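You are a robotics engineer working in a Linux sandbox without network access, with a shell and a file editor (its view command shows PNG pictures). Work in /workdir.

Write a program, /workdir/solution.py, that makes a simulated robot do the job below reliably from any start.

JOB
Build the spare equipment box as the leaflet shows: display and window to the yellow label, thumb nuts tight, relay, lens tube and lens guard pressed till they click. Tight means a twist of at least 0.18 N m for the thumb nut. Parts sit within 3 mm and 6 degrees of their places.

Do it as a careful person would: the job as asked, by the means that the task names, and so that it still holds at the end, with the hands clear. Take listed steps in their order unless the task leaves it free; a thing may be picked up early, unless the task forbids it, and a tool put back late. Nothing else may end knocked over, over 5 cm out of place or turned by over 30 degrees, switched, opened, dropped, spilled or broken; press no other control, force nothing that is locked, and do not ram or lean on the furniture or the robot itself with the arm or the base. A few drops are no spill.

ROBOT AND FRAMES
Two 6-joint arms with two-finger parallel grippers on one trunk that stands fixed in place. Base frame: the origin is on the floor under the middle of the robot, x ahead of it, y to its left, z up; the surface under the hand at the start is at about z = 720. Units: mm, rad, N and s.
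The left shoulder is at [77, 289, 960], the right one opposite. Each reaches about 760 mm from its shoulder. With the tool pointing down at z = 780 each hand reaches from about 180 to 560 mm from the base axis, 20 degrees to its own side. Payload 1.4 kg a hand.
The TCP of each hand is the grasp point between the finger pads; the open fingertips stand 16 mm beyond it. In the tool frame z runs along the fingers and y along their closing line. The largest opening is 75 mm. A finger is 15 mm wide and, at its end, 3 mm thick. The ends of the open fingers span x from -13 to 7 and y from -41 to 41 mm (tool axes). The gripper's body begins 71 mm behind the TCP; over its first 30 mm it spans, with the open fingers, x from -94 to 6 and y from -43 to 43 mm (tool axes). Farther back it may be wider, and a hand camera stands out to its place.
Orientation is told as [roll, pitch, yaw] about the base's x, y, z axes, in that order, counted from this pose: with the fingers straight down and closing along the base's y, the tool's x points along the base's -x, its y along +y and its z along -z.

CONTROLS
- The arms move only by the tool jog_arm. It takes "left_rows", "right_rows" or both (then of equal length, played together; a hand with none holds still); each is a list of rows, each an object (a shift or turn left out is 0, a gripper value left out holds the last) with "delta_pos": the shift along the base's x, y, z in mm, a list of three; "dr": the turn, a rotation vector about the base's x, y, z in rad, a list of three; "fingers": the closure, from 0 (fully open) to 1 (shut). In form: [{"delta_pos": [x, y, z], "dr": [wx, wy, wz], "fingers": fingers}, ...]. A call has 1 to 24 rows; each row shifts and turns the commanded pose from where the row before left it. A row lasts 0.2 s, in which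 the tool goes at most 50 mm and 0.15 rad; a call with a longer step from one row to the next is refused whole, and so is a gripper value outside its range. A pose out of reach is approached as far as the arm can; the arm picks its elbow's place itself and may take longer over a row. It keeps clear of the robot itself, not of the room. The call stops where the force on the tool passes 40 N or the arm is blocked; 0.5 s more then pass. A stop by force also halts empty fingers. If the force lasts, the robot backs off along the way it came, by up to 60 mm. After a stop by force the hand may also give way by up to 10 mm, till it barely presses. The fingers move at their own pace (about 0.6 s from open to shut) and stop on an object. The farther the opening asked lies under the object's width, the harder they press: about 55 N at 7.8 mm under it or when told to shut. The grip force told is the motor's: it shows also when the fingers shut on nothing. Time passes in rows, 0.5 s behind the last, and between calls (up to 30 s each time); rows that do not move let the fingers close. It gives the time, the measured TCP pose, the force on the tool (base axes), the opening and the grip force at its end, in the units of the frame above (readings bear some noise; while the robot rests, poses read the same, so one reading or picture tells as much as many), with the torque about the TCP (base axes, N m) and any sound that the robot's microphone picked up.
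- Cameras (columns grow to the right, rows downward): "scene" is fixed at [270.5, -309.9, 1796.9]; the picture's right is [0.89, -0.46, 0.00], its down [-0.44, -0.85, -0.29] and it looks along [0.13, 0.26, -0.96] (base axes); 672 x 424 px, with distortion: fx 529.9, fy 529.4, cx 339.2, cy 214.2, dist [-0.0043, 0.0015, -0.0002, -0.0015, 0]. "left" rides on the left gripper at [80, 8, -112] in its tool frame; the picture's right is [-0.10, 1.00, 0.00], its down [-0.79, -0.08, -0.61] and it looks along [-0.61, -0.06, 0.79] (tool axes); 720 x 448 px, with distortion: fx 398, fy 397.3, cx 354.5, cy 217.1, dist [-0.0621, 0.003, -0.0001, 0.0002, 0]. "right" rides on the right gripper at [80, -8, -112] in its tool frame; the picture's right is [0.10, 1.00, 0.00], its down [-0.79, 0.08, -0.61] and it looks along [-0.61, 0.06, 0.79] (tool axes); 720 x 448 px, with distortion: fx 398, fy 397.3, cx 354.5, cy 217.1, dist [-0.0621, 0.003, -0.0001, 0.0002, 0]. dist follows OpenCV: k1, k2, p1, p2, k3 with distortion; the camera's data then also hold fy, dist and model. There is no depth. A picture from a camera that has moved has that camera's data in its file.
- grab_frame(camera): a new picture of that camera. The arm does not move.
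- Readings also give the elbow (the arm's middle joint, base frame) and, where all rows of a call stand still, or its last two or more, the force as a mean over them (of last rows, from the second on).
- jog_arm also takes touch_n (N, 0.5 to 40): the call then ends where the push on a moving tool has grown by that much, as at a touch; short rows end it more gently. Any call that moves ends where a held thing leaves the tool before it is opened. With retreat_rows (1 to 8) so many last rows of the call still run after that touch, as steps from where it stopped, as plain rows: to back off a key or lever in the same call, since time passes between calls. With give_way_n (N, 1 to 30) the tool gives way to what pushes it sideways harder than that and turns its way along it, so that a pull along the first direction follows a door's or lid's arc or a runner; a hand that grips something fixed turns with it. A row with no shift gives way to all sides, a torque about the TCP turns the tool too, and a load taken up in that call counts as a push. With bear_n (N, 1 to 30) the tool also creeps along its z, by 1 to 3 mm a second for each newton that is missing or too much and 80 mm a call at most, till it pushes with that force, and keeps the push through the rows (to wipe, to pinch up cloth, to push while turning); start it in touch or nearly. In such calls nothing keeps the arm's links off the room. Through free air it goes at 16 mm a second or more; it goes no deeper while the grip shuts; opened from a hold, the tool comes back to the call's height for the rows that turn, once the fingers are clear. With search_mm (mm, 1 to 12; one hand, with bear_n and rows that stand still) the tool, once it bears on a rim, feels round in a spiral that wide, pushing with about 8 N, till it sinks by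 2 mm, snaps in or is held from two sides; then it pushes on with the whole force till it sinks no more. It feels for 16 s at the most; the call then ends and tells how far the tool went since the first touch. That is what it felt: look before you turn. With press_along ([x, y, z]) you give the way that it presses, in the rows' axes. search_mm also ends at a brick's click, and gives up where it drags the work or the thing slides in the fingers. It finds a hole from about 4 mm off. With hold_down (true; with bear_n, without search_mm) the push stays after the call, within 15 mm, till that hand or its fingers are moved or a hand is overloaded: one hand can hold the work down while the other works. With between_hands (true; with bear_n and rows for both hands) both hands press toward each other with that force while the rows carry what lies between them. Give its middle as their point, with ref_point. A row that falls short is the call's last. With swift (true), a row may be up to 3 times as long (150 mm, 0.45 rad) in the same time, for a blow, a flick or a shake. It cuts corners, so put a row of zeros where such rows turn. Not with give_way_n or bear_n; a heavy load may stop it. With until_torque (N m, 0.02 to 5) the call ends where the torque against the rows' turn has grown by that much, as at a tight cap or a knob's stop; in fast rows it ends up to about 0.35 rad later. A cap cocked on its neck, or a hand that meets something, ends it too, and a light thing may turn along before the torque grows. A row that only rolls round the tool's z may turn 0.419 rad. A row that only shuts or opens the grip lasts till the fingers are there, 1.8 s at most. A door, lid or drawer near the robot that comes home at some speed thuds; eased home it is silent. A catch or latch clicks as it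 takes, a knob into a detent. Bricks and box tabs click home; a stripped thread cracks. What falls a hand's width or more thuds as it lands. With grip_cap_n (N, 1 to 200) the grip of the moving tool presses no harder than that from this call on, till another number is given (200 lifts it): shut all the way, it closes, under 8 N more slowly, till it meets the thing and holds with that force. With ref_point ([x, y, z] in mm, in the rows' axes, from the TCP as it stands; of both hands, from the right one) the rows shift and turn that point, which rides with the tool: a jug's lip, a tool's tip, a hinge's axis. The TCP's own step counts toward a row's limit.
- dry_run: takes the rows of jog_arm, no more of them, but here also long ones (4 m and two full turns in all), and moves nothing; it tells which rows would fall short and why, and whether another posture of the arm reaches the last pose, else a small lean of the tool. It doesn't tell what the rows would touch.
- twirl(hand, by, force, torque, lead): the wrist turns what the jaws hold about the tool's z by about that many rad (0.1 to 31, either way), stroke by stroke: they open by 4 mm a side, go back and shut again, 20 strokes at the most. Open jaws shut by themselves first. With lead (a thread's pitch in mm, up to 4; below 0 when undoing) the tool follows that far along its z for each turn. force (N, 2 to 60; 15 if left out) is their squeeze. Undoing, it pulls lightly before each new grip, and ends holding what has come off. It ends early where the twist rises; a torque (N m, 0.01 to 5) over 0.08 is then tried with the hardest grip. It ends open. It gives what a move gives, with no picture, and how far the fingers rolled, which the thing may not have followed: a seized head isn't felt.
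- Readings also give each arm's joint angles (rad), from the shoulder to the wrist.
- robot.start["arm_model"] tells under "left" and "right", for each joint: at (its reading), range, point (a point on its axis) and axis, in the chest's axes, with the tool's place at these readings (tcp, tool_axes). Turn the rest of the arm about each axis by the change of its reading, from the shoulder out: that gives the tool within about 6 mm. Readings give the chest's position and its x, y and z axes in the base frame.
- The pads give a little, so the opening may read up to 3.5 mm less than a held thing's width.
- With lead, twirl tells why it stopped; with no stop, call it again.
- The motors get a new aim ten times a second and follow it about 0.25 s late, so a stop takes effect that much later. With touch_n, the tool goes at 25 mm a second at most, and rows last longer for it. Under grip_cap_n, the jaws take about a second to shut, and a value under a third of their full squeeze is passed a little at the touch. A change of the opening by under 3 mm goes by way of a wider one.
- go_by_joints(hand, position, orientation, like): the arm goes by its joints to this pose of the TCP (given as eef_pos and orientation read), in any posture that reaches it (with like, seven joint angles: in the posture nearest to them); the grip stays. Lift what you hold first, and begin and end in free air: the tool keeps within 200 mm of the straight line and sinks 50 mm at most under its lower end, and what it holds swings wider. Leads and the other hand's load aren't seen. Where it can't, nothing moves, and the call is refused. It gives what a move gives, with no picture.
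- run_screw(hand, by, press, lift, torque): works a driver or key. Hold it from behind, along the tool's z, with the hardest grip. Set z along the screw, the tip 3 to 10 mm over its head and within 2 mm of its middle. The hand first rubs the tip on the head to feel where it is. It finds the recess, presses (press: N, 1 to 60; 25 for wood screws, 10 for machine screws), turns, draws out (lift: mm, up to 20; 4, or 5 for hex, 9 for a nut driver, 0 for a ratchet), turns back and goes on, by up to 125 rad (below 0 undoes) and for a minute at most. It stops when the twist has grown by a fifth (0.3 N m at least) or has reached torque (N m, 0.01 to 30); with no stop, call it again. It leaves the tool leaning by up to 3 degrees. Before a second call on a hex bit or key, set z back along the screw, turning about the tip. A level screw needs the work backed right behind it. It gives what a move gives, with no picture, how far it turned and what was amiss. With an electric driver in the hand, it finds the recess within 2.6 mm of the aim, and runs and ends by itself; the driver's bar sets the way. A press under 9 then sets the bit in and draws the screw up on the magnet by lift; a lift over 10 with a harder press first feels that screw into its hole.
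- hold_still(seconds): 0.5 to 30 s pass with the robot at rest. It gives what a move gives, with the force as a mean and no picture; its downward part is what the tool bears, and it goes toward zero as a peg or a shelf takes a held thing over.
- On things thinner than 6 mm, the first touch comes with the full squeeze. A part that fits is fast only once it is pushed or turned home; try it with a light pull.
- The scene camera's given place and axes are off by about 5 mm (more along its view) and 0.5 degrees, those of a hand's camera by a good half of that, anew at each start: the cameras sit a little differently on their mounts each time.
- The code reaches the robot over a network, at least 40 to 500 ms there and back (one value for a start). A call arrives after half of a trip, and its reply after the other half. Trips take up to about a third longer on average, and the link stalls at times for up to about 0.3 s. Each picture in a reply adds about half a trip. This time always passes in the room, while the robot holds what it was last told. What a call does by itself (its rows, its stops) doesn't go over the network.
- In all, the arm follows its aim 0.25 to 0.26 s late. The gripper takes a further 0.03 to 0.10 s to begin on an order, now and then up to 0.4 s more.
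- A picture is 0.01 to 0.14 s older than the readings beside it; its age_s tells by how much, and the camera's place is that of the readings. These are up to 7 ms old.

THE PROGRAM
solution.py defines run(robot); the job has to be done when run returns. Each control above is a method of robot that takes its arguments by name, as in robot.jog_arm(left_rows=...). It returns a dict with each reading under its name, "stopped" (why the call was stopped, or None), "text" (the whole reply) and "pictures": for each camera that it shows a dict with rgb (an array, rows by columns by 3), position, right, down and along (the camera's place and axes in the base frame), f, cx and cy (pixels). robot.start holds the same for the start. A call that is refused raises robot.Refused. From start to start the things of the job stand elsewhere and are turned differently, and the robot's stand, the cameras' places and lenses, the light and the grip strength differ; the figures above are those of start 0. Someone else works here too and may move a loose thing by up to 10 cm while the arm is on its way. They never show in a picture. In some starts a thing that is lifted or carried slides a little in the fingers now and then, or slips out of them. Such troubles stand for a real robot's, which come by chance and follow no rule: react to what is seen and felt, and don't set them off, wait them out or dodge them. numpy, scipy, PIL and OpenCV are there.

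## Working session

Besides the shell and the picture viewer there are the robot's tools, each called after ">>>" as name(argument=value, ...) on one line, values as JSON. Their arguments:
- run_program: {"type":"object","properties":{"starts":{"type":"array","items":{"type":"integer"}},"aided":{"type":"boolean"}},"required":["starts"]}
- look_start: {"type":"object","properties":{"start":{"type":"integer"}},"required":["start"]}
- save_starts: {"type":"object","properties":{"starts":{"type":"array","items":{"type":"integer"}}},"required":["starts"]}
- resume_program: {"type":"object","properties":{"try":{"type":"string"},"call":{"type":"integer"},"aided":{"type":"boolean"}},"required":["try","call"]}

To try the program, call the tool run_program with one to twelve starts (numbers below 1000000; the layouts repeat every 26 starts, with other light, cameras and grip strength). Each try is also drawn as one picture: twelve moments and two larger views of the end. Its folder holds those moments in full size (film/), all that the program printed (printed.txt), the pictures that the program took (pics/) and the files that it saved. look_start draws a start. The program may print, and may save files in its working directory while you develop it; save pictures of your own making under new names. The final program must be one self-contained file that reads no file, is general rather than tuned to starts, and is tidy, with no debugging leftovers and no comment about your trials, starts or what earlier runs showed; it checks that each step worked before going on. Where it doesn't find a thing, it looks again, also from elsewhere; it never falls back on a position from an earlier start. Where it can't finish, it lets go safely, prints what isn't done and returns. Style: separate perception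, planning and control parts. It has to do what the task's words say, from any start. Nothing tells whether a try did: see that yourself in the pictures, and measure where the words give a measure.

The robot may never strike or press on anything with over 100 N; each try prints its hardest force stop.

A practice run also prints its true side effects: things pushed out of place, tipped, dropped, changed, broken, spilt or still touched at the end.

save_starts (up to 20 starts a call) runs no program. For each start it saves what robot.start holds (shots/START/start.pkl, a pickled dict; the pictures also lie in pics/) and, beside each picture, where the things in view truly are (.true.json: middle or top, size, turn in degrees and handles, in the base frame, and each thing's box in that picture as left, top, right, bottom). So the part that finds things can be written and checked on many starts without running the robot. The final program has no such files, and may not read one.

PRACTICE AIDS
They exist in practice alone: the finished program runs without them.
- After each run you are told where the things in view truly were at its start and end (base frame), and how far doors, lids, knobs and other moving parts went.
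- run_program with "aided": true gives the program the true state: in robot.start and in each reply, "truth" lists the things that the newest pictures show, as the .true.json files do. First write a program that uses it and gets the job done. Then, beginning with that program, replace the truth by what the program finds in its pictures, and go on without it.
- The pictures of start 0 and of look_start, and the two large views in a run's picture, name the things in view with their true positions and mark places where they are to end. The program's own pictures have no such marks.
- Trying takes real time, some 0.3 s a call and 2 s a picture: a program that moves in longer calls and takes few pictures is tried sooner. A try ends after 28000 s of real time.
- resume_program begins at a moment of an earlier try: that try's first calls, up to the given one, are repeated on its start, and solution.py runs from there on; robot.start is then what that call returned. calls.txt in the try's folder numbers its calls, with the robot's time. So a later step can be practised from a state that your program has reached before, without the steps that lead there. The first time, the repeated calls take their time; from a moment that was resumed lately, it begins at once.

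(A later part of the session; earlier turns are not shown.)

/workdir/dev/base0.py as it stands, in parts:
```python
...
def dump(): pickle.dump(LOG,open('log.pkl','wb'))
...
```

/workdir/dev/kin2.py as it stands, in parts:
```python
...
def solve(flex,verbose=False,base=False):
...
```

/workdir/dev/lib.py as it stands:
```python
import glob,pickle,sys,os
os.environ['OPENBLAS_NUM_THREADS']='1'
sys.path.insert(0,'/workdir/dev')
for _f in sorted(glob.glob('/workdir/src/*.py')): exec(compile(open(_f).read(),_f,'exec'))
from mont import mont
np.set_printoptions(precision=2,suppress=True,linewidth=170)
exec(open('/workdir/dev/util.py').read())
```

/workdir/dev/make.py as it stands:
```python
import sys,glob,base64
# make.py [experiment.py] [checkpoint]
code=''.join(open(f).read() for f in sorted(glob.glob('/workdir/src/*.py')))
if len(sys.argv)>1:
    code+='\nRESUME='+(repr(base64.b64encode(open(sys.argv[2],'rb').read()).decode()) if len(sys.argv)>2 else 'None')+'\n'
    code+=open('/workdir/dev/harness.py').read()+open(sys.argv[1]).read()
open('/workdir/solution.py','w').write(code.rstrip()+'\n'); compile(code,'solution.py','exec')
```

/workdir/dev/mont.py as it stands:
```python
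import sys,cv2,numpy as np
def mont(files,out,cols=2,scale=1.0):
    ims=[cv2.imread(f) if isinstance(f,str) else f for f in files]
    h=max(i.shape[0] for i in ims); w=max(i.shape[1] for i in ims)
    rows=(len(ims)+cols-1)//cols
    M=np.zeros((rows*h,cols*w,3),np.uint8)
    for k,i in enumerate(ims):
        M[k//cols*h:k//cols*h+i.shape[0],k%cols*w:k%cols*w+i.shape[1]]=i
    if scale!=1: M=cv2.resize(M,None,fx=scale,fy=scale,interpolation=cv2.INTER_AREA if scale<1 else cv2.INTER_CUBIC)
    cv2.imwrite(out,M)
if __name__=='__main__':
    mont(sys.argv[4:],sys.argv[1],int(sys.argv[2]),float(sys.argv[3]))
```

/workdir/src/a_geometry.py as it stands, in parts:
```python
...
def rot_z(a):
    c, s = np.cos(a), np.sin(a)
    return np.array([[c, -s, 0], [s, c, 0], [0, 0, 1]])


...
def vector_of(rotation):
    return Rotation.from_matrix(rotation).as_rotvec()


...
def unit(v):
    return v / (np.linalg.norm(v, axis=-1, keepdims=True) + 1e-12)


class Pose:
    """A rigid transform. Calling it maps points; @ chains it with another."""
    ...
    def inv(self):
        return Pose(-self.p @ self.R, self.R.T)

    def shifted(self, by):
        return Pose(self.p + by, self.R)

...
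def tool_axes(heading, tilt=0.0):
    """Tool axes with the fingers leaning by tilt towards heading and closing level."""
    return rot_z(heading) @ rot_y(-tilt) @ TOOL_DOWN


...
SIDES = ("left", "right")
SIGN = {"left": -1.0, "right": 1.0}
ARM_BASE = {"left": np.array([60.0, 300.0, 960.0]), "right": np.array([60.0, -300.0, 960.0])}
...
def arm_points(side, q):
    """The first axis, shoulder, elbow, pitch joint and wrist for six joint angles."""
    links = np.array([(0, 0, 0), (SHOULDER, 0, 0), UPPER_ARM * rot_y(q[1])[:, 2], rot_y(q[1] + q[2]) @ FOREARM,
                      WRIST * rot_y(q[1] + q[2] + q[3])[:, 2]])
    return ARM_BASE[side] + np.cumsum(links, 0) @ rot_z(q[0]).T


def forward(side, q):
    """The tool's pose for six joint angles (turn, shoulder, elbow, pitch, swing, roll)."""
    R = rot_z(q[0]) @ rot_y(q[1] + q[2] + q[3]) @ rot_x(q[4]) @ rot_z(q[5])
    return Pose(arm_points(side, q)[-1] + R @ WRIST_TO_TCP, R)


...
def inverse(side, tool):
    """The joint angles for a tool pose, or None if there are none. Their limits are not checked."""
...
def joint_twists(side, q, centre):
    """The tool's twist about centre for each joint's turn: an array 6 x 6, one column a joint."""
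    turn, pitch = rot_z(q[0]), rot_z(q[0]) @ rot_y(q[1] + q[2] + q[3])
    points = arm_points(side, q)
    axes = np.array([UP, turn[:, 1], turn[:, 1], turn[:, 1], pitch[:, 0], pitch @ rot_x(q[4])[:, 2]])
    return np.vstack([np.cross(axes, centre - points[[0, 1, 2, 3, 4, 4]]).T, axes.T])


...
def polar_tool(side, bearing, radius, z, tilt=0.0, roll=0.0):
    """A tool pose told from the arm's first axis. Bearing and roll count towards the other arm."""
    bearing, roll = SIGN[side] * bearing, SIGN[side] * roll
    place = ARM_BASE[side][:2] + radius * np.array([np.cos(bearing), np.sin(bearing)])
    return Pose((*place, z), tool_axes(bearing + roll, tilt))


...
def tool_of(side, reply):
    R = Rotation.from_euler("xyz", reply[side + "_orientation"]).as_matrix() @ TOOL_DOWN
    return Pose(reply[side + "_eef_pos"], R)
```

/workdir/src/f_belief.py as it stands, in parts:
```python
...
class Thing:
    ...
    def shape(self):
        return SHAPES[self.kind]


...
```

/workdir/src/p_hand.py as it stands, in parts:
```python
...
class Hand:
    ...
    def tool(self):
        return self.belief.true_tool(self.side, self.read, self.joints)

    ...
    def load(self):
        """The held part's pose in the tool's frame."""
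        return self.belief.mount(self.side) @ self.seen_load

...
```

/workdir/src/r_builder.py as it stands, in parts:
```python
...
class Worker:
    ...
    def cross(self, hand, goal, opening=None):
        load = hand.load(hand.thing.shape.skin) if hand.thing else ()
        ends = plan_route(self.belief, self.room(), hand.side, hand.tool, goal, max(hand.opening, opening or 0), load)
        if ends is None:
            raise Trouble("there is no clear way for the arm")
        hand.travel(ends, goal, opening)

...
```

```bash
cd /workdir && cat > dev/k5.py <<'E'
exec(open('/workdir/dev/lib.py').read())
from scipy.optimize import minimize
from scipy.linalg import block_diag
deg=np.pi/180; rows=np.load('dev/cache/k3.npy'); H=[]
def jz(side,q,X,last):
    J=-joint_twists(side,q,X)[2]/1000; J[last+1:]=0; return J
for n,x in enumerate(rows):
    s=26+n//2; side=SIDES[n%2]; sg=SIGN[side]; rec=pickle.load(open(f'dev/cache/cam{s}.pkl','rb')); y=[];F=[];Cs=[];Js=[]
    for r in rec:
        if r['side']!=side: continue
        told=Pose(*r['told']); q=r['q']; e=x[:6]*[0,0,0,1,1,1]; tool=forward(side,q+e)@forward(side,q).inv()@Pose(*r['read'])@told.inv(); pred=tool@told; m=Pose(*r['pose'])
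        J=joint_twists(side,q+e/2,(forward(side,q+e/2)@told).p); res=np.r_[m.p-pred.p,vector_of(m.R@pred.R.T)]+J@e
        J=joint_twists(side,q+e,pred.p); res=np.r_[m.p-pred.p,vector_of(m.R@pred.R.T)]+J@e
        pts=arm_points(side,q); rad=rot_z(q[0]); tw=lambda d:np.r_[d,0,0,0]
        ta,tb,tc=jz(side,q,pts[2],1),jz(side,q,pts[3],2),jz(side,q,tool((-30,0,-90)),5)
        base=np.array([tw(a) for a in np.eye(3)]+[np.r_[np.cross(a,pred.p-[440,ARM_BASE[side][1],800]),a] for a in np.eye(3)[:2]]).T
        f={'J':J,'mount':np.kron(np.eye(2),tool.R),'base':base,'mbase':base*[1,sg,1,sg,1],'moff':J*[sg,1,1,1,sg,sg],
           'grav':np.column_stack([J[:,1]*ta[1],J[:,1]*tb[1],J[:,1]*tc[1],J[:,2]*tb[2],J[:,2]*tc[2],J[:,3]*tc[3],J[:,4]*tc[4],J[:,5]*tc[5]]),
           'grav2':(J*(ta+tb+tc))[:,1:5],'grav1':(J*tc)[:,1:5],
           'gain':J*(q-[0,0.8,1.1,1.0,0,0]),'back':J*np.tanh((q-r['prev'])/0.02),'mmount':np.kron(np.eye(2),tool.R)*[1,sg,1,sg,1,sg],
           'link':np.array([tw(rad[:,0]),tw(rad[:,1])]+[tw(unit(pts[i+1]-pts[i])) for i in (1,2,3)]).T}
        y.append(res); F.append(f); Cs.append(r['C']); Js.append(J)
    H.append((s,side,np.concatenate(y),{k:np.vstack([f[k] for f in F]) for k in F[0]},Cs,Js))
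init={'off':np.array([.4,.4,.4,2,1.5,2])*deg,'mount':np.array([2.5,2.5,3,.005,.005,.005]),'drift':np.ones(6)*.06*deg,'grav2':np.ones(4)*.3*deg,'gain':np.ones(6)*.002,'base':np.array([1,1,1,.003,.003]),'link':np.ones(5)*.5}
def setref(b,r,z,t=0):
    for s,side,y,F,Cs,Js in H:
        T=polar_tool(side,b,r,z,t,-b if heading0 else 0); Jr=joint_twists(side,inverse(side,T),T.p)[:3]; F['off']=F['J']-F['base'][:,:3]@Jr
def fit(keys,common=(),show=True,iters=30):
    sizes=[len(init[k]) for k in keys]; x0=np.log(np.concatenate([init[k] for k in keys]))
    def run(x,ret=False):
        v=dict(zip(keys,np.split(np.exp(2*x),np.cumsum(sizes)[:-1]))); tot=0; Ks=[]; g=np.zeros_like(x); nc=sum(H[0][3][k].shape[1] for k in common); A=np.zeros((nc,nc)); b=np.zeros(nc)
        for s,side,y,F,Cs,Js in H:
            K=block_diag(*[C+(J*v['drift'])@J.T for C,J in zip(Cs,Js)])
            for k in keys:
                if k!='drift': K+=(F[k]*v[k])@F[k].T
            Ki=np.linalg.inv(K); Ks.append((Ki,np.linalg.slogdet(K)[1]))
            if nc: X=np.hstack([F[k] for k in common]); A+=X.T@Ki@X; b+=X.T@Ki@y
        beta=np.linalg.solve(A+1e-9*np.eye(nc),b) if nc else b; chi=[]
        for (s,side,y,F,Cs,Js),(Ki,ld) in zip(H,Ks):
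            r=y-(np.hstack([F[k] for k in common])@beta if nc else 0); a=Ki@r; tot+=0.5*(r@a+ld); W=Ki-np.outer(a,a); chi.append(r@a/len(r)); gg=[]
            for k in keys:
                if k=='drift': gg.append(sum(np.einsum('ij,ik,kj->j',J,W[6*i:6*i+6,6*i:6*i+6],J) for i,J in enumerate(Js))*v[k])
                else: gg.append(np.einsum('ij,ij->j',F[k],W@F[k])*v[k])
            g+=np.concatenate(gg)
        if ret: return v,beta,np.sqrt(np.diag(np.linalg.inv(A+1e-9*np.eye(nc)))) if nc else b,chi
        return tot,g
    o=minimize(run,x0,jac=True,method='L-BFGS-B',options=dict(maxiter=iters)); v,beta,sd,chi=run(o.x,True)
    print(keys,common,round(o.fun,1),'chi max',np.sort(chi)[-4:])
    if not show: return
    m=np.array([1,1,1,57.3,57.3,57.3]); sc={'mount':m,'mmount':m,'base':m[:5],'mbase':m[:5],'link':1,'gain':100}
    for k in keys: print('   ',k,np.sqrt(v[k])*sc.get(k,57.3))
    i=0
    for k in common: n=H[0][3][k].shape[1]; print('    mean',k,beta[i:i+n]*sc.get(k,57.3),'+-',sd[i:i+n]*sc.get(k,57.3)); i+=n
K=['off','mount','drift','base']
if __name__=='__main__':
  for heading0,b,r,z in ((0,0,380,800),(0,0,260,960),(1,0.3,270,960),(0,0.3,270,960),(0,0,330,880)):
    setref(b,r,z); print(heading0,b,r,z,end=' '); fit(K,['grav','back','mbase','moff'],b==0 and z==800,12)
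E
python dev/k5.py
```

```text
0 0 380 800 ['off', 'mount', 'drift', 'base'] ['grav', 'back', 'mbase', 'moff'] -8868.1 chi max [1.52 1.52 1.62 3.37]
    off [0.42 0.32 0.11 2.04 1.5  2.  ]
    mount [2.26 1.49 2.34 0.16 0.17 0.59]
    drift [0.06 0.01 0.01 0.03 0.01 0.01]
    base [0.94 0.81 0.68 0.15 0.32]
    mean grav [ 0.61  2.64 -1.62 -4.26  3.5   2.2   6.35  7.63] +- [9.97 9.85 0.5  9.8  0.88 0.54 0.99 6.67]
    mean back [-0.08 -0.04 -0.01 -0.   -0.06 -0.03] +- [0.   0.   0.   0.   0.01 0.01]
    mean mbase [ 4.45 -0.33  1.24 -0.07 -0.8 ] +- [1.2  0.76 1.48 0.02 0.05]
    mean moff [-0.05 -0.01 -0.05  0.93 -0.24 -0.06] +- [0.06 2.52 2.22 0.41 0.21 0.28]
0 0 260 960 ['off', 'mount', 'drift', 'base'] ['grav', 'back', 'mbase', 'moff'] -8818.8 chi max [1.5  1.51 1.75 3.36]
1 0.3 270 960 ['off', 'mount', 'drift', 'base'] ['grav', 'back', 'mbase', 'moff'] -8775.5 chi max [1.5  1.52 1.89 3.36]
0 0.3 270 960 ['off', 'mount', 'drift', 'base'] ['grav', 'back', 'mbase', 'moff'] -8765.7 chi max [1.51 1.52 1.91 3.37]
0 0 330 880 ['off', 'mount', 'drift', 'base'] ['grav', 'back', 'mbase', 'moff'] -8851.6 chi max [1.5  1.51 1.68 3.36]
```

```bash
cd /workdir && cat > dev/k6.py <<'E'
__name__='x'
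exec(open('/workdir/dev/k5.py').read())
heading0=0
for b,r,z in ((0,420,780),(0,380,760),(-0.1,380,800),(0.1,380,800)):
    setref(b,r,z); print(b,r,z,end=' '); fit(K,['grav','back','mbase','moff'],False,12)
setref(0,390,780)
fit(K,['back','mbase','moff'],True,12)
fit(K,['grav2','back','mbase','moff'],True,12)
fit(K,['gain','back','mbase','moff'],True,12)
fit(K+['grav2','gain','link'],['grav2','back','mbase','moff','mmount','link'],True,20)
E
python dev/k6.py
```

```text
0 420 780 ['off', 'mount', 'drift', 'base'] ['grav', 'back', 'mbase', 'moff'] -8867.7 chi max [1.53 1.54 1.6  3.38]
0 380 760 ['off', 'mount', 'drift', 'base'] ['grav', 'back', 'mbase', 'moff'] -8870.8 chi max [1.52 1.52 1.61 3.37]
-0.1 380 800 ['off', 'mount', 'drift', 'base'] ['grav', 'back', 'mbase', 'moff'] -8849.0 chi max [1.52 1.52 1.71 3.36]
0.1 380 800 ['off', 'mount', 'drift', 'base'] ['grav', 'back', 'mbase', 'moff'] -8851.3 chi max [1.5  1.53 1.71 3.39]
['off', 'mount', 'drift', 'base'] ['back', 'mbase', 'moff'] -8113.6 chi max [1.44 1.46 1.52 3.07]
    off [0.42 0.33 0.08 2.03 1.49 1.99]
    mount [2.22 1.44 2.33 0.17 0.22 0.62]
    drift [0.06 0.03 0.08 0.11 0.   0.01]
    base [0.92 0.84 0.18 0.14 0.31]
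    mean back [-0.08  0.01 -0.03 -0.07 -0.11 -0.03] +- [0.   0.01 0.01 0.01 0.01 0.01]
    mean mbase [ 4.35 -0.61  1.51 -0.08 -0.85] +- [1.2  0.76 0.85 0.02 0.04]
    mean moff [-0.05  0.67 -0.2   0.81 -0.29 -0.05] +- [0.06 0.05 0.14 0.32 0.21 0.28]
['off', 'mount', 'drift', 'base'] ['grav2', 'back', 'mbase', 'moff'] -8858.7 chi max [1.53 1.54 1.56 3.37]
    off [0.42 0.32 0.1  2.04 1.5  2.  ]
    mount [2.26 1.47 2.21 0.17 0.18 0.6 ]
    drift [0.06 0.01 0.02 0.03 0.   0.01]
    base [0.91 0.83 0.64 0.15 0.32]
    mean grav2 [ 0.53 -0.33  4.16  5.62] +- [0.02 0.22 0.28 0.92]
    mean back [-0.08 -0.04 -0.   -0.01 -0.06 -0.03] +- [0.   0.   0.   0.   0.01 0.01]
    mean mbase [ 4.43 -0.3   2.05 -0.06 -0.81] +- [1.2  0.77 0.78 0.02 0.05]
    mean moff [-0.05  0.03  0.21  0.62 -0.24 -0.06] +- [0.06 0.06 0.15 0.31 0.21 0.28]
['off', 'mount', 'drift', 'base'] ['gain', 'back', 'mbase', 'moff'] -8882.2 chi max [1.49 1.52 1.57 3.38]
    off [0.42 0.33 0.11 2.02 1.49 2.  ]
    mount [2.24 1.45 2.26 0.17 0.21 0.6 ]
    drift [0.06 0.02 0.02 0.02 0.   0.  ]
    base [0.9  0.86 0.71 0.15 0.32]
    mean gain [-0.    0.42 -0.33 -0.88 -1.25 -0.1 ] +- [0.02 0.04 0.03 0.03 0.18 0.02]
    mean back [-0.07 -0.02  0.02 -0.02 -0.01 -0.  ] +- [0.   0.   0.   0.   0.01 0.01]
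    mean mbase [ 4.46 -0.2   0.6  -0.05 -0.82] +- [1.19 0.76 0.74 0.02 0.05]
    mean moff [-0.06  0.58 -0.27  1.15 -0.25 -0.07] +- [0.06 0.05 0.12 0.3  0.21 0.28]
['off', 'mount', 'drift', 'base', 'grav2', 'gain', 'link'] ['grav2', 'back', 'mbase', 'moff', 'mmount', 'link'] -8909.1 chi max [1.58 1.59 1.65 3.35]
    off [0.42 0.33 0.1  2.03 1.5  2.01]
    mount [2.19 1.54 2.23 0.16 0.17 0.56]
    drift [0.06 0.01 0.02 0.01 0.   0.  ]
    base [0.8  0.81 0.04 0.15 0.32]
    grav2 [0.   0.14 0.48 0.27]
    gain [0.06 0.02 0.   0.1  0.1  0.  ]
    link [0.09 0.39 0.04 0.11 0.16]
    mean grav2 [ 0.66 -0.84  3.77  7.31] +- [0.04 0.29 0.34 1.38]
    mean back [-0.08 -0.03  0.02 -0.02 -0.02 -0.03] +- [0.   0.01 0.   0.   0.01 0.01]
    mean mbase [ 4.38 -0.17  3.32 -0.06 -0.82] +- [1.2  0.77 0.88 0.02 0.05]
    mean moff [-0.05 -0.16  0.65  0.52 -0.25  2.36] +- [0.06 0.08 0.2  0.32 0.21 1.29]
    mean mmount [-0.66 -5.16 -1.21 -0.01 -0.02 -2.44] +- [0.36 2.75 0.81 0.02 0.03 1.27]
    mean link [-0.04 -0.15 -0.85  0.84  1.4 ] +- [0.55 0.09 0.15 0.59 0.76]
```

```bash
cd /workdir && cat > dev/e2.py <<'E'
import re
def run(robot):
    out=[]; side='right'; cur=tool_of(side,robot.start)
    for y in (0,-170,-340,-520):
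      for z in (740,800,880):
        for tilt in (0,0.4,0.8):
          for turn in (-1.2,0,1.2):
            T0=Pose((420,y,z),tool_axes(np.arctan2(y+300,240)+turn,tilt))
            rows=[{'delta_pos':list(T0.p-cur.p),'dr':list(vector_of(T0.R@cur.R.T))}]+[{'delta_pos':[-12,0,0]}]*23
            try: o=robot.dry_run(right_rows=rows); t=o['text']
            except Exception as e: t='ERR '+str(e)
            out.append((y,z,tilt,turn,T0.p,T0.R,t))
    pickle.dump(out,open('dry.pkl','wb')); print(out[4][-1][:600])
E
python dev/make.py dev/e2.py
```

```text
(no output)
```

>>> run_program(starts=[28], aided=true)

```text
start 28: the program ran to its end; ended at 42 s after 108 calls; force stops 0; side effects: none; picture: runs/014_start28/film.png
truly, at the start (base frame, mm): stud bracket middle [597.0, -18.0, 771.0], turned -145.0 degrees; damper middle [323.0, 281.0, 727.0], turned 72.0 degrees; spacer sleeve middle [446.0, 238.0, 743.0], turned -166.0 degrees; damper middle [332.0, 14.0, 727.0], turned 136.0 degrees; spacer sleeve middle [483.0, 117.0, 743.0], turned -41.0 degrees; damper middle [372.0, 285.0, 727.0], turned 72.0 degrees; spacer sleeve middle [452.0, 4.0, 743.0], turned -157.0 degrees; damper middle [326.0, -100.0, 727.0], turned 75.0 degrees; spacer sleeve middle [646.0, 136.0, 743.0], turned 175.0 degrees; carrier plate middle [596.0, 250.0, 727.0], turned -94.0 degrees; spare gauge middle [596.0, -362.0, 741.0], turned -98.0 degrees; backup cell middle [537.0, 113.0, 737.0], turned 34.0 degrees; drier cartridge middle [404.0, 46.0, 737.0], turned 73.0 degrees; hood middle [572.0, -215.0, 755.0], turned -174.0 degrees; thumb nut middle [410.0, -9.0, 727.0], turned 175.0 degrees; thumb nut middle [435.0, -159.0, 727.0], turned -21.0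 degrees
truly, at the end (base frame, mm): stud bracket middle [597.0, -18.0, 771.0], turned -145.0 degrees; damper middle [323.0, 281.0, 727.0], turned 72.0 degrees; spacer sleeve middle [446.0, 238.0, 743.0], turned -166.0 degrees; damper middle [332.0, 14.0, 727.0], turned 136.0 degrees; spacer sleeve middle [483.0, 117.0, 743.0], turned -41.0 degrees; damper middle [372.0, 285.0, 727.0], turned 72.0 degrees; spacer sleeve middle [452.0, 4.0, 743.0], turned -157.0 degrees; damper middle [326.0, -100.0, 727.0], turned 75.0 degrees; spacer sleeve middle [646.0, 136.0, 743.0], turned 175.0 degrees; carrier plate middle [596.0, 250.0, 727.0], turned -94.0 degrees; spare gauge middle [596.0, -362.0, 741.0], turned -98.0 degrees; backup cell middle [537.0, 113.0, 737.0], turned 34.0 degrees; drier cartridge middle [404.0, 46.0, 737.0], turned 73.0 degrees; hood middle [572.0, -215.0, 755.0], turned -174.0 degrees; thumb nut middle [410.0, -9.0, 727.0], turned 175.0 degrees; thumb nut middle [435.0, -159.0, 727.0], turned -21.0 degrees
right hand would fall short: row 16, 17, 18, 19, 20, 21, 22, 23, 24 (row 16: the arm would meet the robot's body; short by 12.0 mm and 0.0 rad; no clear posture reaches the last pose from here)
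```

```bash
cd /workdir && cat > dev/k7.py <<'E'
exec(open('/workdir/dev/lib.py').read())
import re
for y,z,tilt,turn,p,R,t in pickle.load(open('runs/014_start28/dry.pkl','rb')):
    m=re.findall(r'row (\d+): ([^;]*); short by ([\d.]+)',t); rows=re.search(r'short: row ([\d, ]+)',t)
    if not m: print(y,z,tilt,turn,t[:80]); continue
    n=int(m[0][0]); T=Pose(p,R).shifted(np.array([-12*(n-1)+float(m[0][2]),0,0])); q=inverse('right',T)
    if n==1: print(y,z,tilt,turn,'row1',m[0][1][:30]); continue
    pts=arm_points('right',q)
    print(y,z,tilt,turn,m[0][1][-16:],'x',round(T.p[0]),'cam',T((86,-8,-120)).round(),'wrist',pts[4].round(),'q',q.round(1)[1:4])
E
python dev/k7.py | head -110; cp runs/013_start34/film/11*.png view/a.png; ls runs/013_start34/film
```

```text
0 740 0 -1.2 the robot's body x 258 cam [174.  18. 860.] wrist [300. -13. 906.] q [0.7 1.9 0.5]
0 740 0 0 the robot's body x 225 cam [178. -72. 860.] wrist [252.  34. 906.] q [0.8 1.8 0.6]
0 740 0 1.2 the robot's body x 264 cam [314. -70. 860.] wrist [242.  38. 906.] q [0.8 1.8 0.6]
0 740 0.4 -1.2 the robot's body x 303 cam [180.  30. 817.] wrist [280.   7. 910.] q [0.7 1.9 0.4]
0 740 0.4 0 the robot's body x 252 cam [ 180. -103.  817.] wrist [237. -19. 910.] q [ 0.6  2.2 -0. ]
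0 740 0.4 1.2 the robot's body x 250 cam [ 320. -105.  817.] wrist [262. -21. 910.] q [0.6 2.1 0.3]
0 740 0.8 -1.2 the robot's body x 287 cam [145.  36. 762.] wrist [202.  27. 887.] q [0.7 2.  0.3]
0 740 0.8 0 the robot's body x 240 cam [ 155. -119.  762.] wrist [185. -69. 887.] q [ 0.5  2.6 -0.8]
0 740 0.8 1.2 the robot's body x 231 cam [ 311. -122.  762.] wrist [275. -77. 887.] q [ 0.6  2.3 -0. ]
0 800 0 -1.2 the robot's body x 189 cam [105.  18. 920.] wrist [231. -13. 966.] q [0.5 2.  0.7]
0 800 0 0 the robot's body x 216 cam [169. -72. 920.] wrist [243.  34. 966.] q [0.6 1.8 0.8]
0 800 0 1.2 the robot's body x 264 cam [314. -70. 920.] wrist [242.  38. 966.] q [0.6 1.8 0.8]
0 800 0.4 -1.2 the robot's body x 211 cam [ 88.  30. 877.] wrist [188.   7. 970.] q [0.4 2.  0.6]
0 800 0.4 0 the robot's body x 231 cam [ 159. -103.  877.] wrist [216. -19. 970.] q [0.3 2.2 0.2]
0 800 0.4 1.2 the robot's body x 231 cam [ 301. -105.  877.] wrist [243. -21. 970.] q [0.4 2.1 0.5]
0 800 0.8 -1.2 the robot's body x 321 cam [179.  36. 822.] wrist [236.  27. 947.] q [0.6 1.9 0.4]
0 800 0.8 0 the robot's body x 265 cam [ 180. -119.  822.] wrist [210. -69. 947.] q [ 0.3  2.6 -0.5]
0 800 0.8 1.2 the robot's body x 216 cam [ 296. -122.  822.] wrist [260. -77. 947.] q [0.4 2.3 0.2]
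0 880 0 -1.2 every row is in reach
0 880 0 0 row1 joint 4 at its end (1 is at th
0 880 0 1.2 every row is in reach
0 880 0.4 -1.2 every row is in reach
0 880 0.4 0 every row is in reach
0 880 0.4 1.2 every row is in reach
0 880 0.8 -1.2 every row is in reach
0 880 0.8 0 every row is in reach
0 880 0.8 1.2 every row is in reach
-170 740 0 -1.2 the robot's body x 250 cam [ 179. -120.  860.] wrist [ 284. -198.  906.] q [0.4 2.5 0.3]
-170 740 0 0 the robot's body x 251 cam [ 179. -218.  860.] wrist [ 290. -149.  906.] q [0.5 2.3 0.3]
-170 740 0 1.2 the robot's body x 238 cam [ 257. -254.  860.] wrist [ 232. -126.  906.] q [0.4 2.5 0.3]
-170 740 0.4 -1.2 the robot's body x 284 cam [183. -95. 817.] wrist [ 266. -154.  910.] q [0.4 2.5 0.2]
-170 740 0.4 0 the robot's body x 289 cam [ 182. -237.  817.] wrist [ 268. -182.  910.] q [ 0.3  2.6 -0.2]
-170 740 0.4 1.2 the robot's body x 234 cam [ 258. -294.  817.] wrist [ 237. -194.  910.] q [0.3 2.7 0. ]
-170 740 0.8 -1.2 the robot's body x 265 cam [148. -82. 762.] wrist [ 197. -113.  887.] q [0.5 2.5 0.2]
-170 740 0.8 0 the robot's body x 273 cam [ 148. -247.  762.] wrist [ 195. -212.  887.] q [ 0.5  3.  -1.2]
-170 740 0.8 1.2 the robot's body x 229 cam [ 255. -314.  762.] wrist [ 240. -258.  887.] q [ 0.4  2.8 -0.1]
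-170 800 0 -1.2 the robot's body x 208 cam [ 137. -120.  920.] wrist [ 242. -198.  966.] q [0.1 2.6 0.5]
-170 800 0 0 the robot's body x 200 cam [ 128. -218.  920.] wrist [ 239. -149.  966.] q [0.1 2.5 0.5]
-170 800 0 1.2 the robot's body x 237 cam [ 256. -254.  920.] wrist [ 231. -126.  966.] q [0.2 2.4 0.5]
-170 800 0.4 -1.2 the robot's body x 227 cam [126. -95. 877.] wrist [ 209. -154.  970.] q [0.  2.6 0.5]
-170 800 0.4 0 the robot's body x 227 cam [ 120. -237.  877.] wrist [ 206. -182.  970.] q [-0.1  2.8  0.1]
-170 800 0.4 1.2 the robot's body x 225 cam [ 249. -294.  877.] wrist [ 228. -194.  970.] q [-0.   2.6  0.4]
-170 800 0.8 -1.2 the robot's body x 298 cam [181. -82. 822.] wrist [ 230. -113.  947.] q [0.3 2.4 0.4]
-170 800 0.8 0 the robot's body x 304 cam [ 179. -247.  822.] wrist [ 226. -212.  947.] q [ 0.   2.9 -0.6]
-170 800 0.8 1.2 the robot's body x 224 cam [ 250. -314.  822.] wrist [ 235. -258.  947.] q [0.  2.7 0.3]
-170 880 0 -1.2 every row is in reach
-170 880 0 0 every row is in reach
-170 880 0 1.2 every row is in reach
-170 880 0.4 -1.2 every row is in reach
-170 880 0.4 0 the robot's body x 224 cam [ 117. -237.  957.] wrist [ 203. -182. 1050.] q [-0.4  2.5  0.6]
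-170 880 0.4 1.2 every row is in reach
-170 880 0.8 -1.2 at the shoulder) x 194 cam [ 77. -82. 902.] wrist [ 126. -113. 1027.] q [-0.1  2.4  1.2]
-170 880 0.8 0 the robot's body x 235 cam [ 110. -247.  902.] wrist [ 157. -212. 1027.] q [-0.8  2.9  0.3]
-170 880 0.8 1.2 every row is in reach
-340 740 0 -1.2 the robot's body x 227 cam [ 202. -257.  860.] wrist [ 236. -383.  906.] q [0.3 2.7 0.2]
-340 740 0 0 the robot's body x 261 cam [ 175. -334.  860.] wrist [ 304. -347.  906.] q [0.4 2.5 0.3]
-340 740 0 1.2 the robot's body x 221 cam [ 184. -418.  860.] wrist [ 243. -302.  906.] q [0.3 2.7 0.1]
-340 740 0.4 -1.2 the robot's body x 231 cam [ 197. -218.  817.] wrist [ 226. -316.  910.] q [ 0.2  2.8 -0. ]
-340 740 0.4 0 the robot's body x 306 cam [ 180. -327.  817.] wrist [ 282. -336.  910.] q [ 0.3  2.7 -0.2]
-340 740 0.4 1.2 the robot's body x 232 cam [ 175. -452.  817.] wrist [ 220. -361.  910.] q [0.2 2.8 0.1]
-340 740 0.8 -1.2 the robot's body x 234 cam [ 196. -199.  762.] wrist [ 216. -253.  887.] q [0.4 2.8 0.1]
-340 740 0.8 0 at the shoulder) x 300 cam [ 155. -324.  762.] wrist [ 213. -325.  887.] q [ 0.6  3.1 -1.3]
-340 740 0.8 1.2 the robot's body x 238 cam [ 170. -470.  762.] wrist [ 193. -416.  887.] q [0.4 2.7 0.2]
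-340 800 0 -1.2 the robot's body x 227 cam [ 202. -257.  920.] wrist [ 236. -383.  966.] q [0.  2.6 0.5]
-340 800 0 0 the robot's body x 209 cam [ 123. -334.  920.] wrist [ 252. -347.  966.] q [0.  2.6 0.5]
-340 800 0 1.2 the robot's body x 221 cam [ 184. -418.  920.] wrist [ 243. -302.  966.] q [-0.   2.7  0.5]
-340 800 0.4 -1.2 the robot's body x 231 cam [ 197. -218.  877.] wrist [ 226. -316.  970.] q [-0.2  2.7  0.4]
-340 800 0.4 0 the robot's body x 244 cam [ 118. -327.  877.] wrist [ 220. -336.  970.] q [-0.2  2.8  0.1]
-340 800 0.4 1.2 the robot's body x 232 cam [ 175. -452.  877.] wrist [ 220. -361.  970.] q [-0.1  2.7  0.5]
-340 800 0.8 -1.2 the robot's body x 236 cam [ 198. -199.  822.] wrist [ 218. -253.  947.] q [0.  2.7 0.5]
-340 800 0.8 0 the robot's body x 325 cam [ 180. -324.  822.] wrist [ 238. -325.  947.] q [-0.   2.9 -0.6]
-340 800 0.8 1.2 the robot's body x 243 cam [ 175. -470.  822.] wrist [ 198. -416.  947.] q [0.1 2.7 0.6]
-340 880 0 -1.2 the robot's body x 171 cam [ 146. -257. 1000.] wrist [ 180. -383. 1046.] q [-0.4  2.6  1. ]
-340 880 0 0 the robot's body x 217 cam [ 131. -334. 1000.] wrist [ 260. -347. 1046.] q [-0.2  2.4  0.9]
-340 880 0 1.2 the robot's body x 181 cam [ 144. -418. 1000.] wrist [ 203. -302. 1046.] q [-0.5  2.6  1. ]
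-340 880 0.4 -1.2 the robot's body x 190 cam [ 156. -218.  957.] wrist [ 185. -316. 1050.] q [-0.6  2.6  1. ]
-340 880 0.4 0 the robot's body x 266 cam [ 140. -327.  957.] wrist [ 242. -336. 1050.] q [-0.4  2.5  0.6]
-340 880 0.4 1.2 the robot's body x 186 cam [ 129. -452.  957.] wrist [ 174. -361. 1050.] q [-0.5  2.6  1.1]
-340 880 0.8 -1.2 the robot's body x 187 cam [ 149. -199.  902.] wrist [ 169. -253. 1027.] q [-0.5  2.7  1.1]
-340 880 0.8 0 the robot's body x 260 cam [ 115. -324.  902.] wrist [ 173. -325. 1027.] q [-0.9  2.9  0.3]
-340 880 0.8 1.2 at the shoulder) x 199 cam [ 131. -470.  902.] wrist [ 154. -416. 1027.] q [-0.3  2.6  1.2]
-520 740 0 -1.2 the robot's body x 150 cam [ 174. -437.  860.] wrist [ 134. -561.  906.] q [0.5 2.4 0.3]
-520 740 0 0 every row is in reach
-520 740 0 1.2 every row is in reach
-520 740 0.4 -1.2 every row is in reach
-520 740 0.4 0 the robot's body x 274 cam [ 176. -441.  817.] wrist [ 256. -504.  910.] q [ 0.4  2.4 -0.1]
-520 740 0.4 1.2 every row is in reach
-520 740 0.8 -1.2 the robot's body x 150 cam [ 195. -381.  762.] wrist [ 182. -437.  887.] q [ 0.4  2.9 -0.5]
-520 740 0.8 0 every row is in reach
-520 740 0.8 1.2 at the shoulder) x 165 cam [  38. -592.  762.] wrist [  85. -559.  887.] q [0.6 2.3 0.6]
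-520 800 0 -1.2 every row is in reach
-520 800 0 0 every row is in reach
-520 800 0 1.2 every row is in reach
-520 800 0.4 -1.2 every row is in reach
-520 800 0.4 0 every row is in reach
-520 800 0.4 1.2 every row is in reach
-520 800 0.8 -1.2 every row is in reach
-520 800 0.8 0 the robot's body x 295 cam [ 182. -427.  822.] wrist [ 230. -460.  947.] q [ 0.2  2.7 -0.5]
-520 800 0.8 1.2 at the shoulder) x 165 cam [  38. -592.  822.] wrist [  85. -559.  947.] q [0.4 2.3 0.8]
-520 880 0 -1.2 every row is in reach
-520 880 0 0 every row is in reach
-520 880 0 1.2 every row is in reach
-520 880 0.4 -1.2 every row is in reach
-520 880 0.4 0 every row is in reach
-520 880 0.4 1.2 every row is in reach
-520 880 0.8 -1.2 every row is in reach
-520 880 0.8 0 every row is in reach
-520 880 0.8 1.2 at the shoulder) x 165 cam [  38. -592.  902.] wrist [  85. -559. 1027.] q [0.2 2.1 1.2]
00_0s.png
01_13s.png
02_36s.png
03_47s.png
04_57s.png
05_77s.png
06_88s.png
07_117s.png
08_132s.png
09_151s.png
10_179s.png
11_194s.png
```

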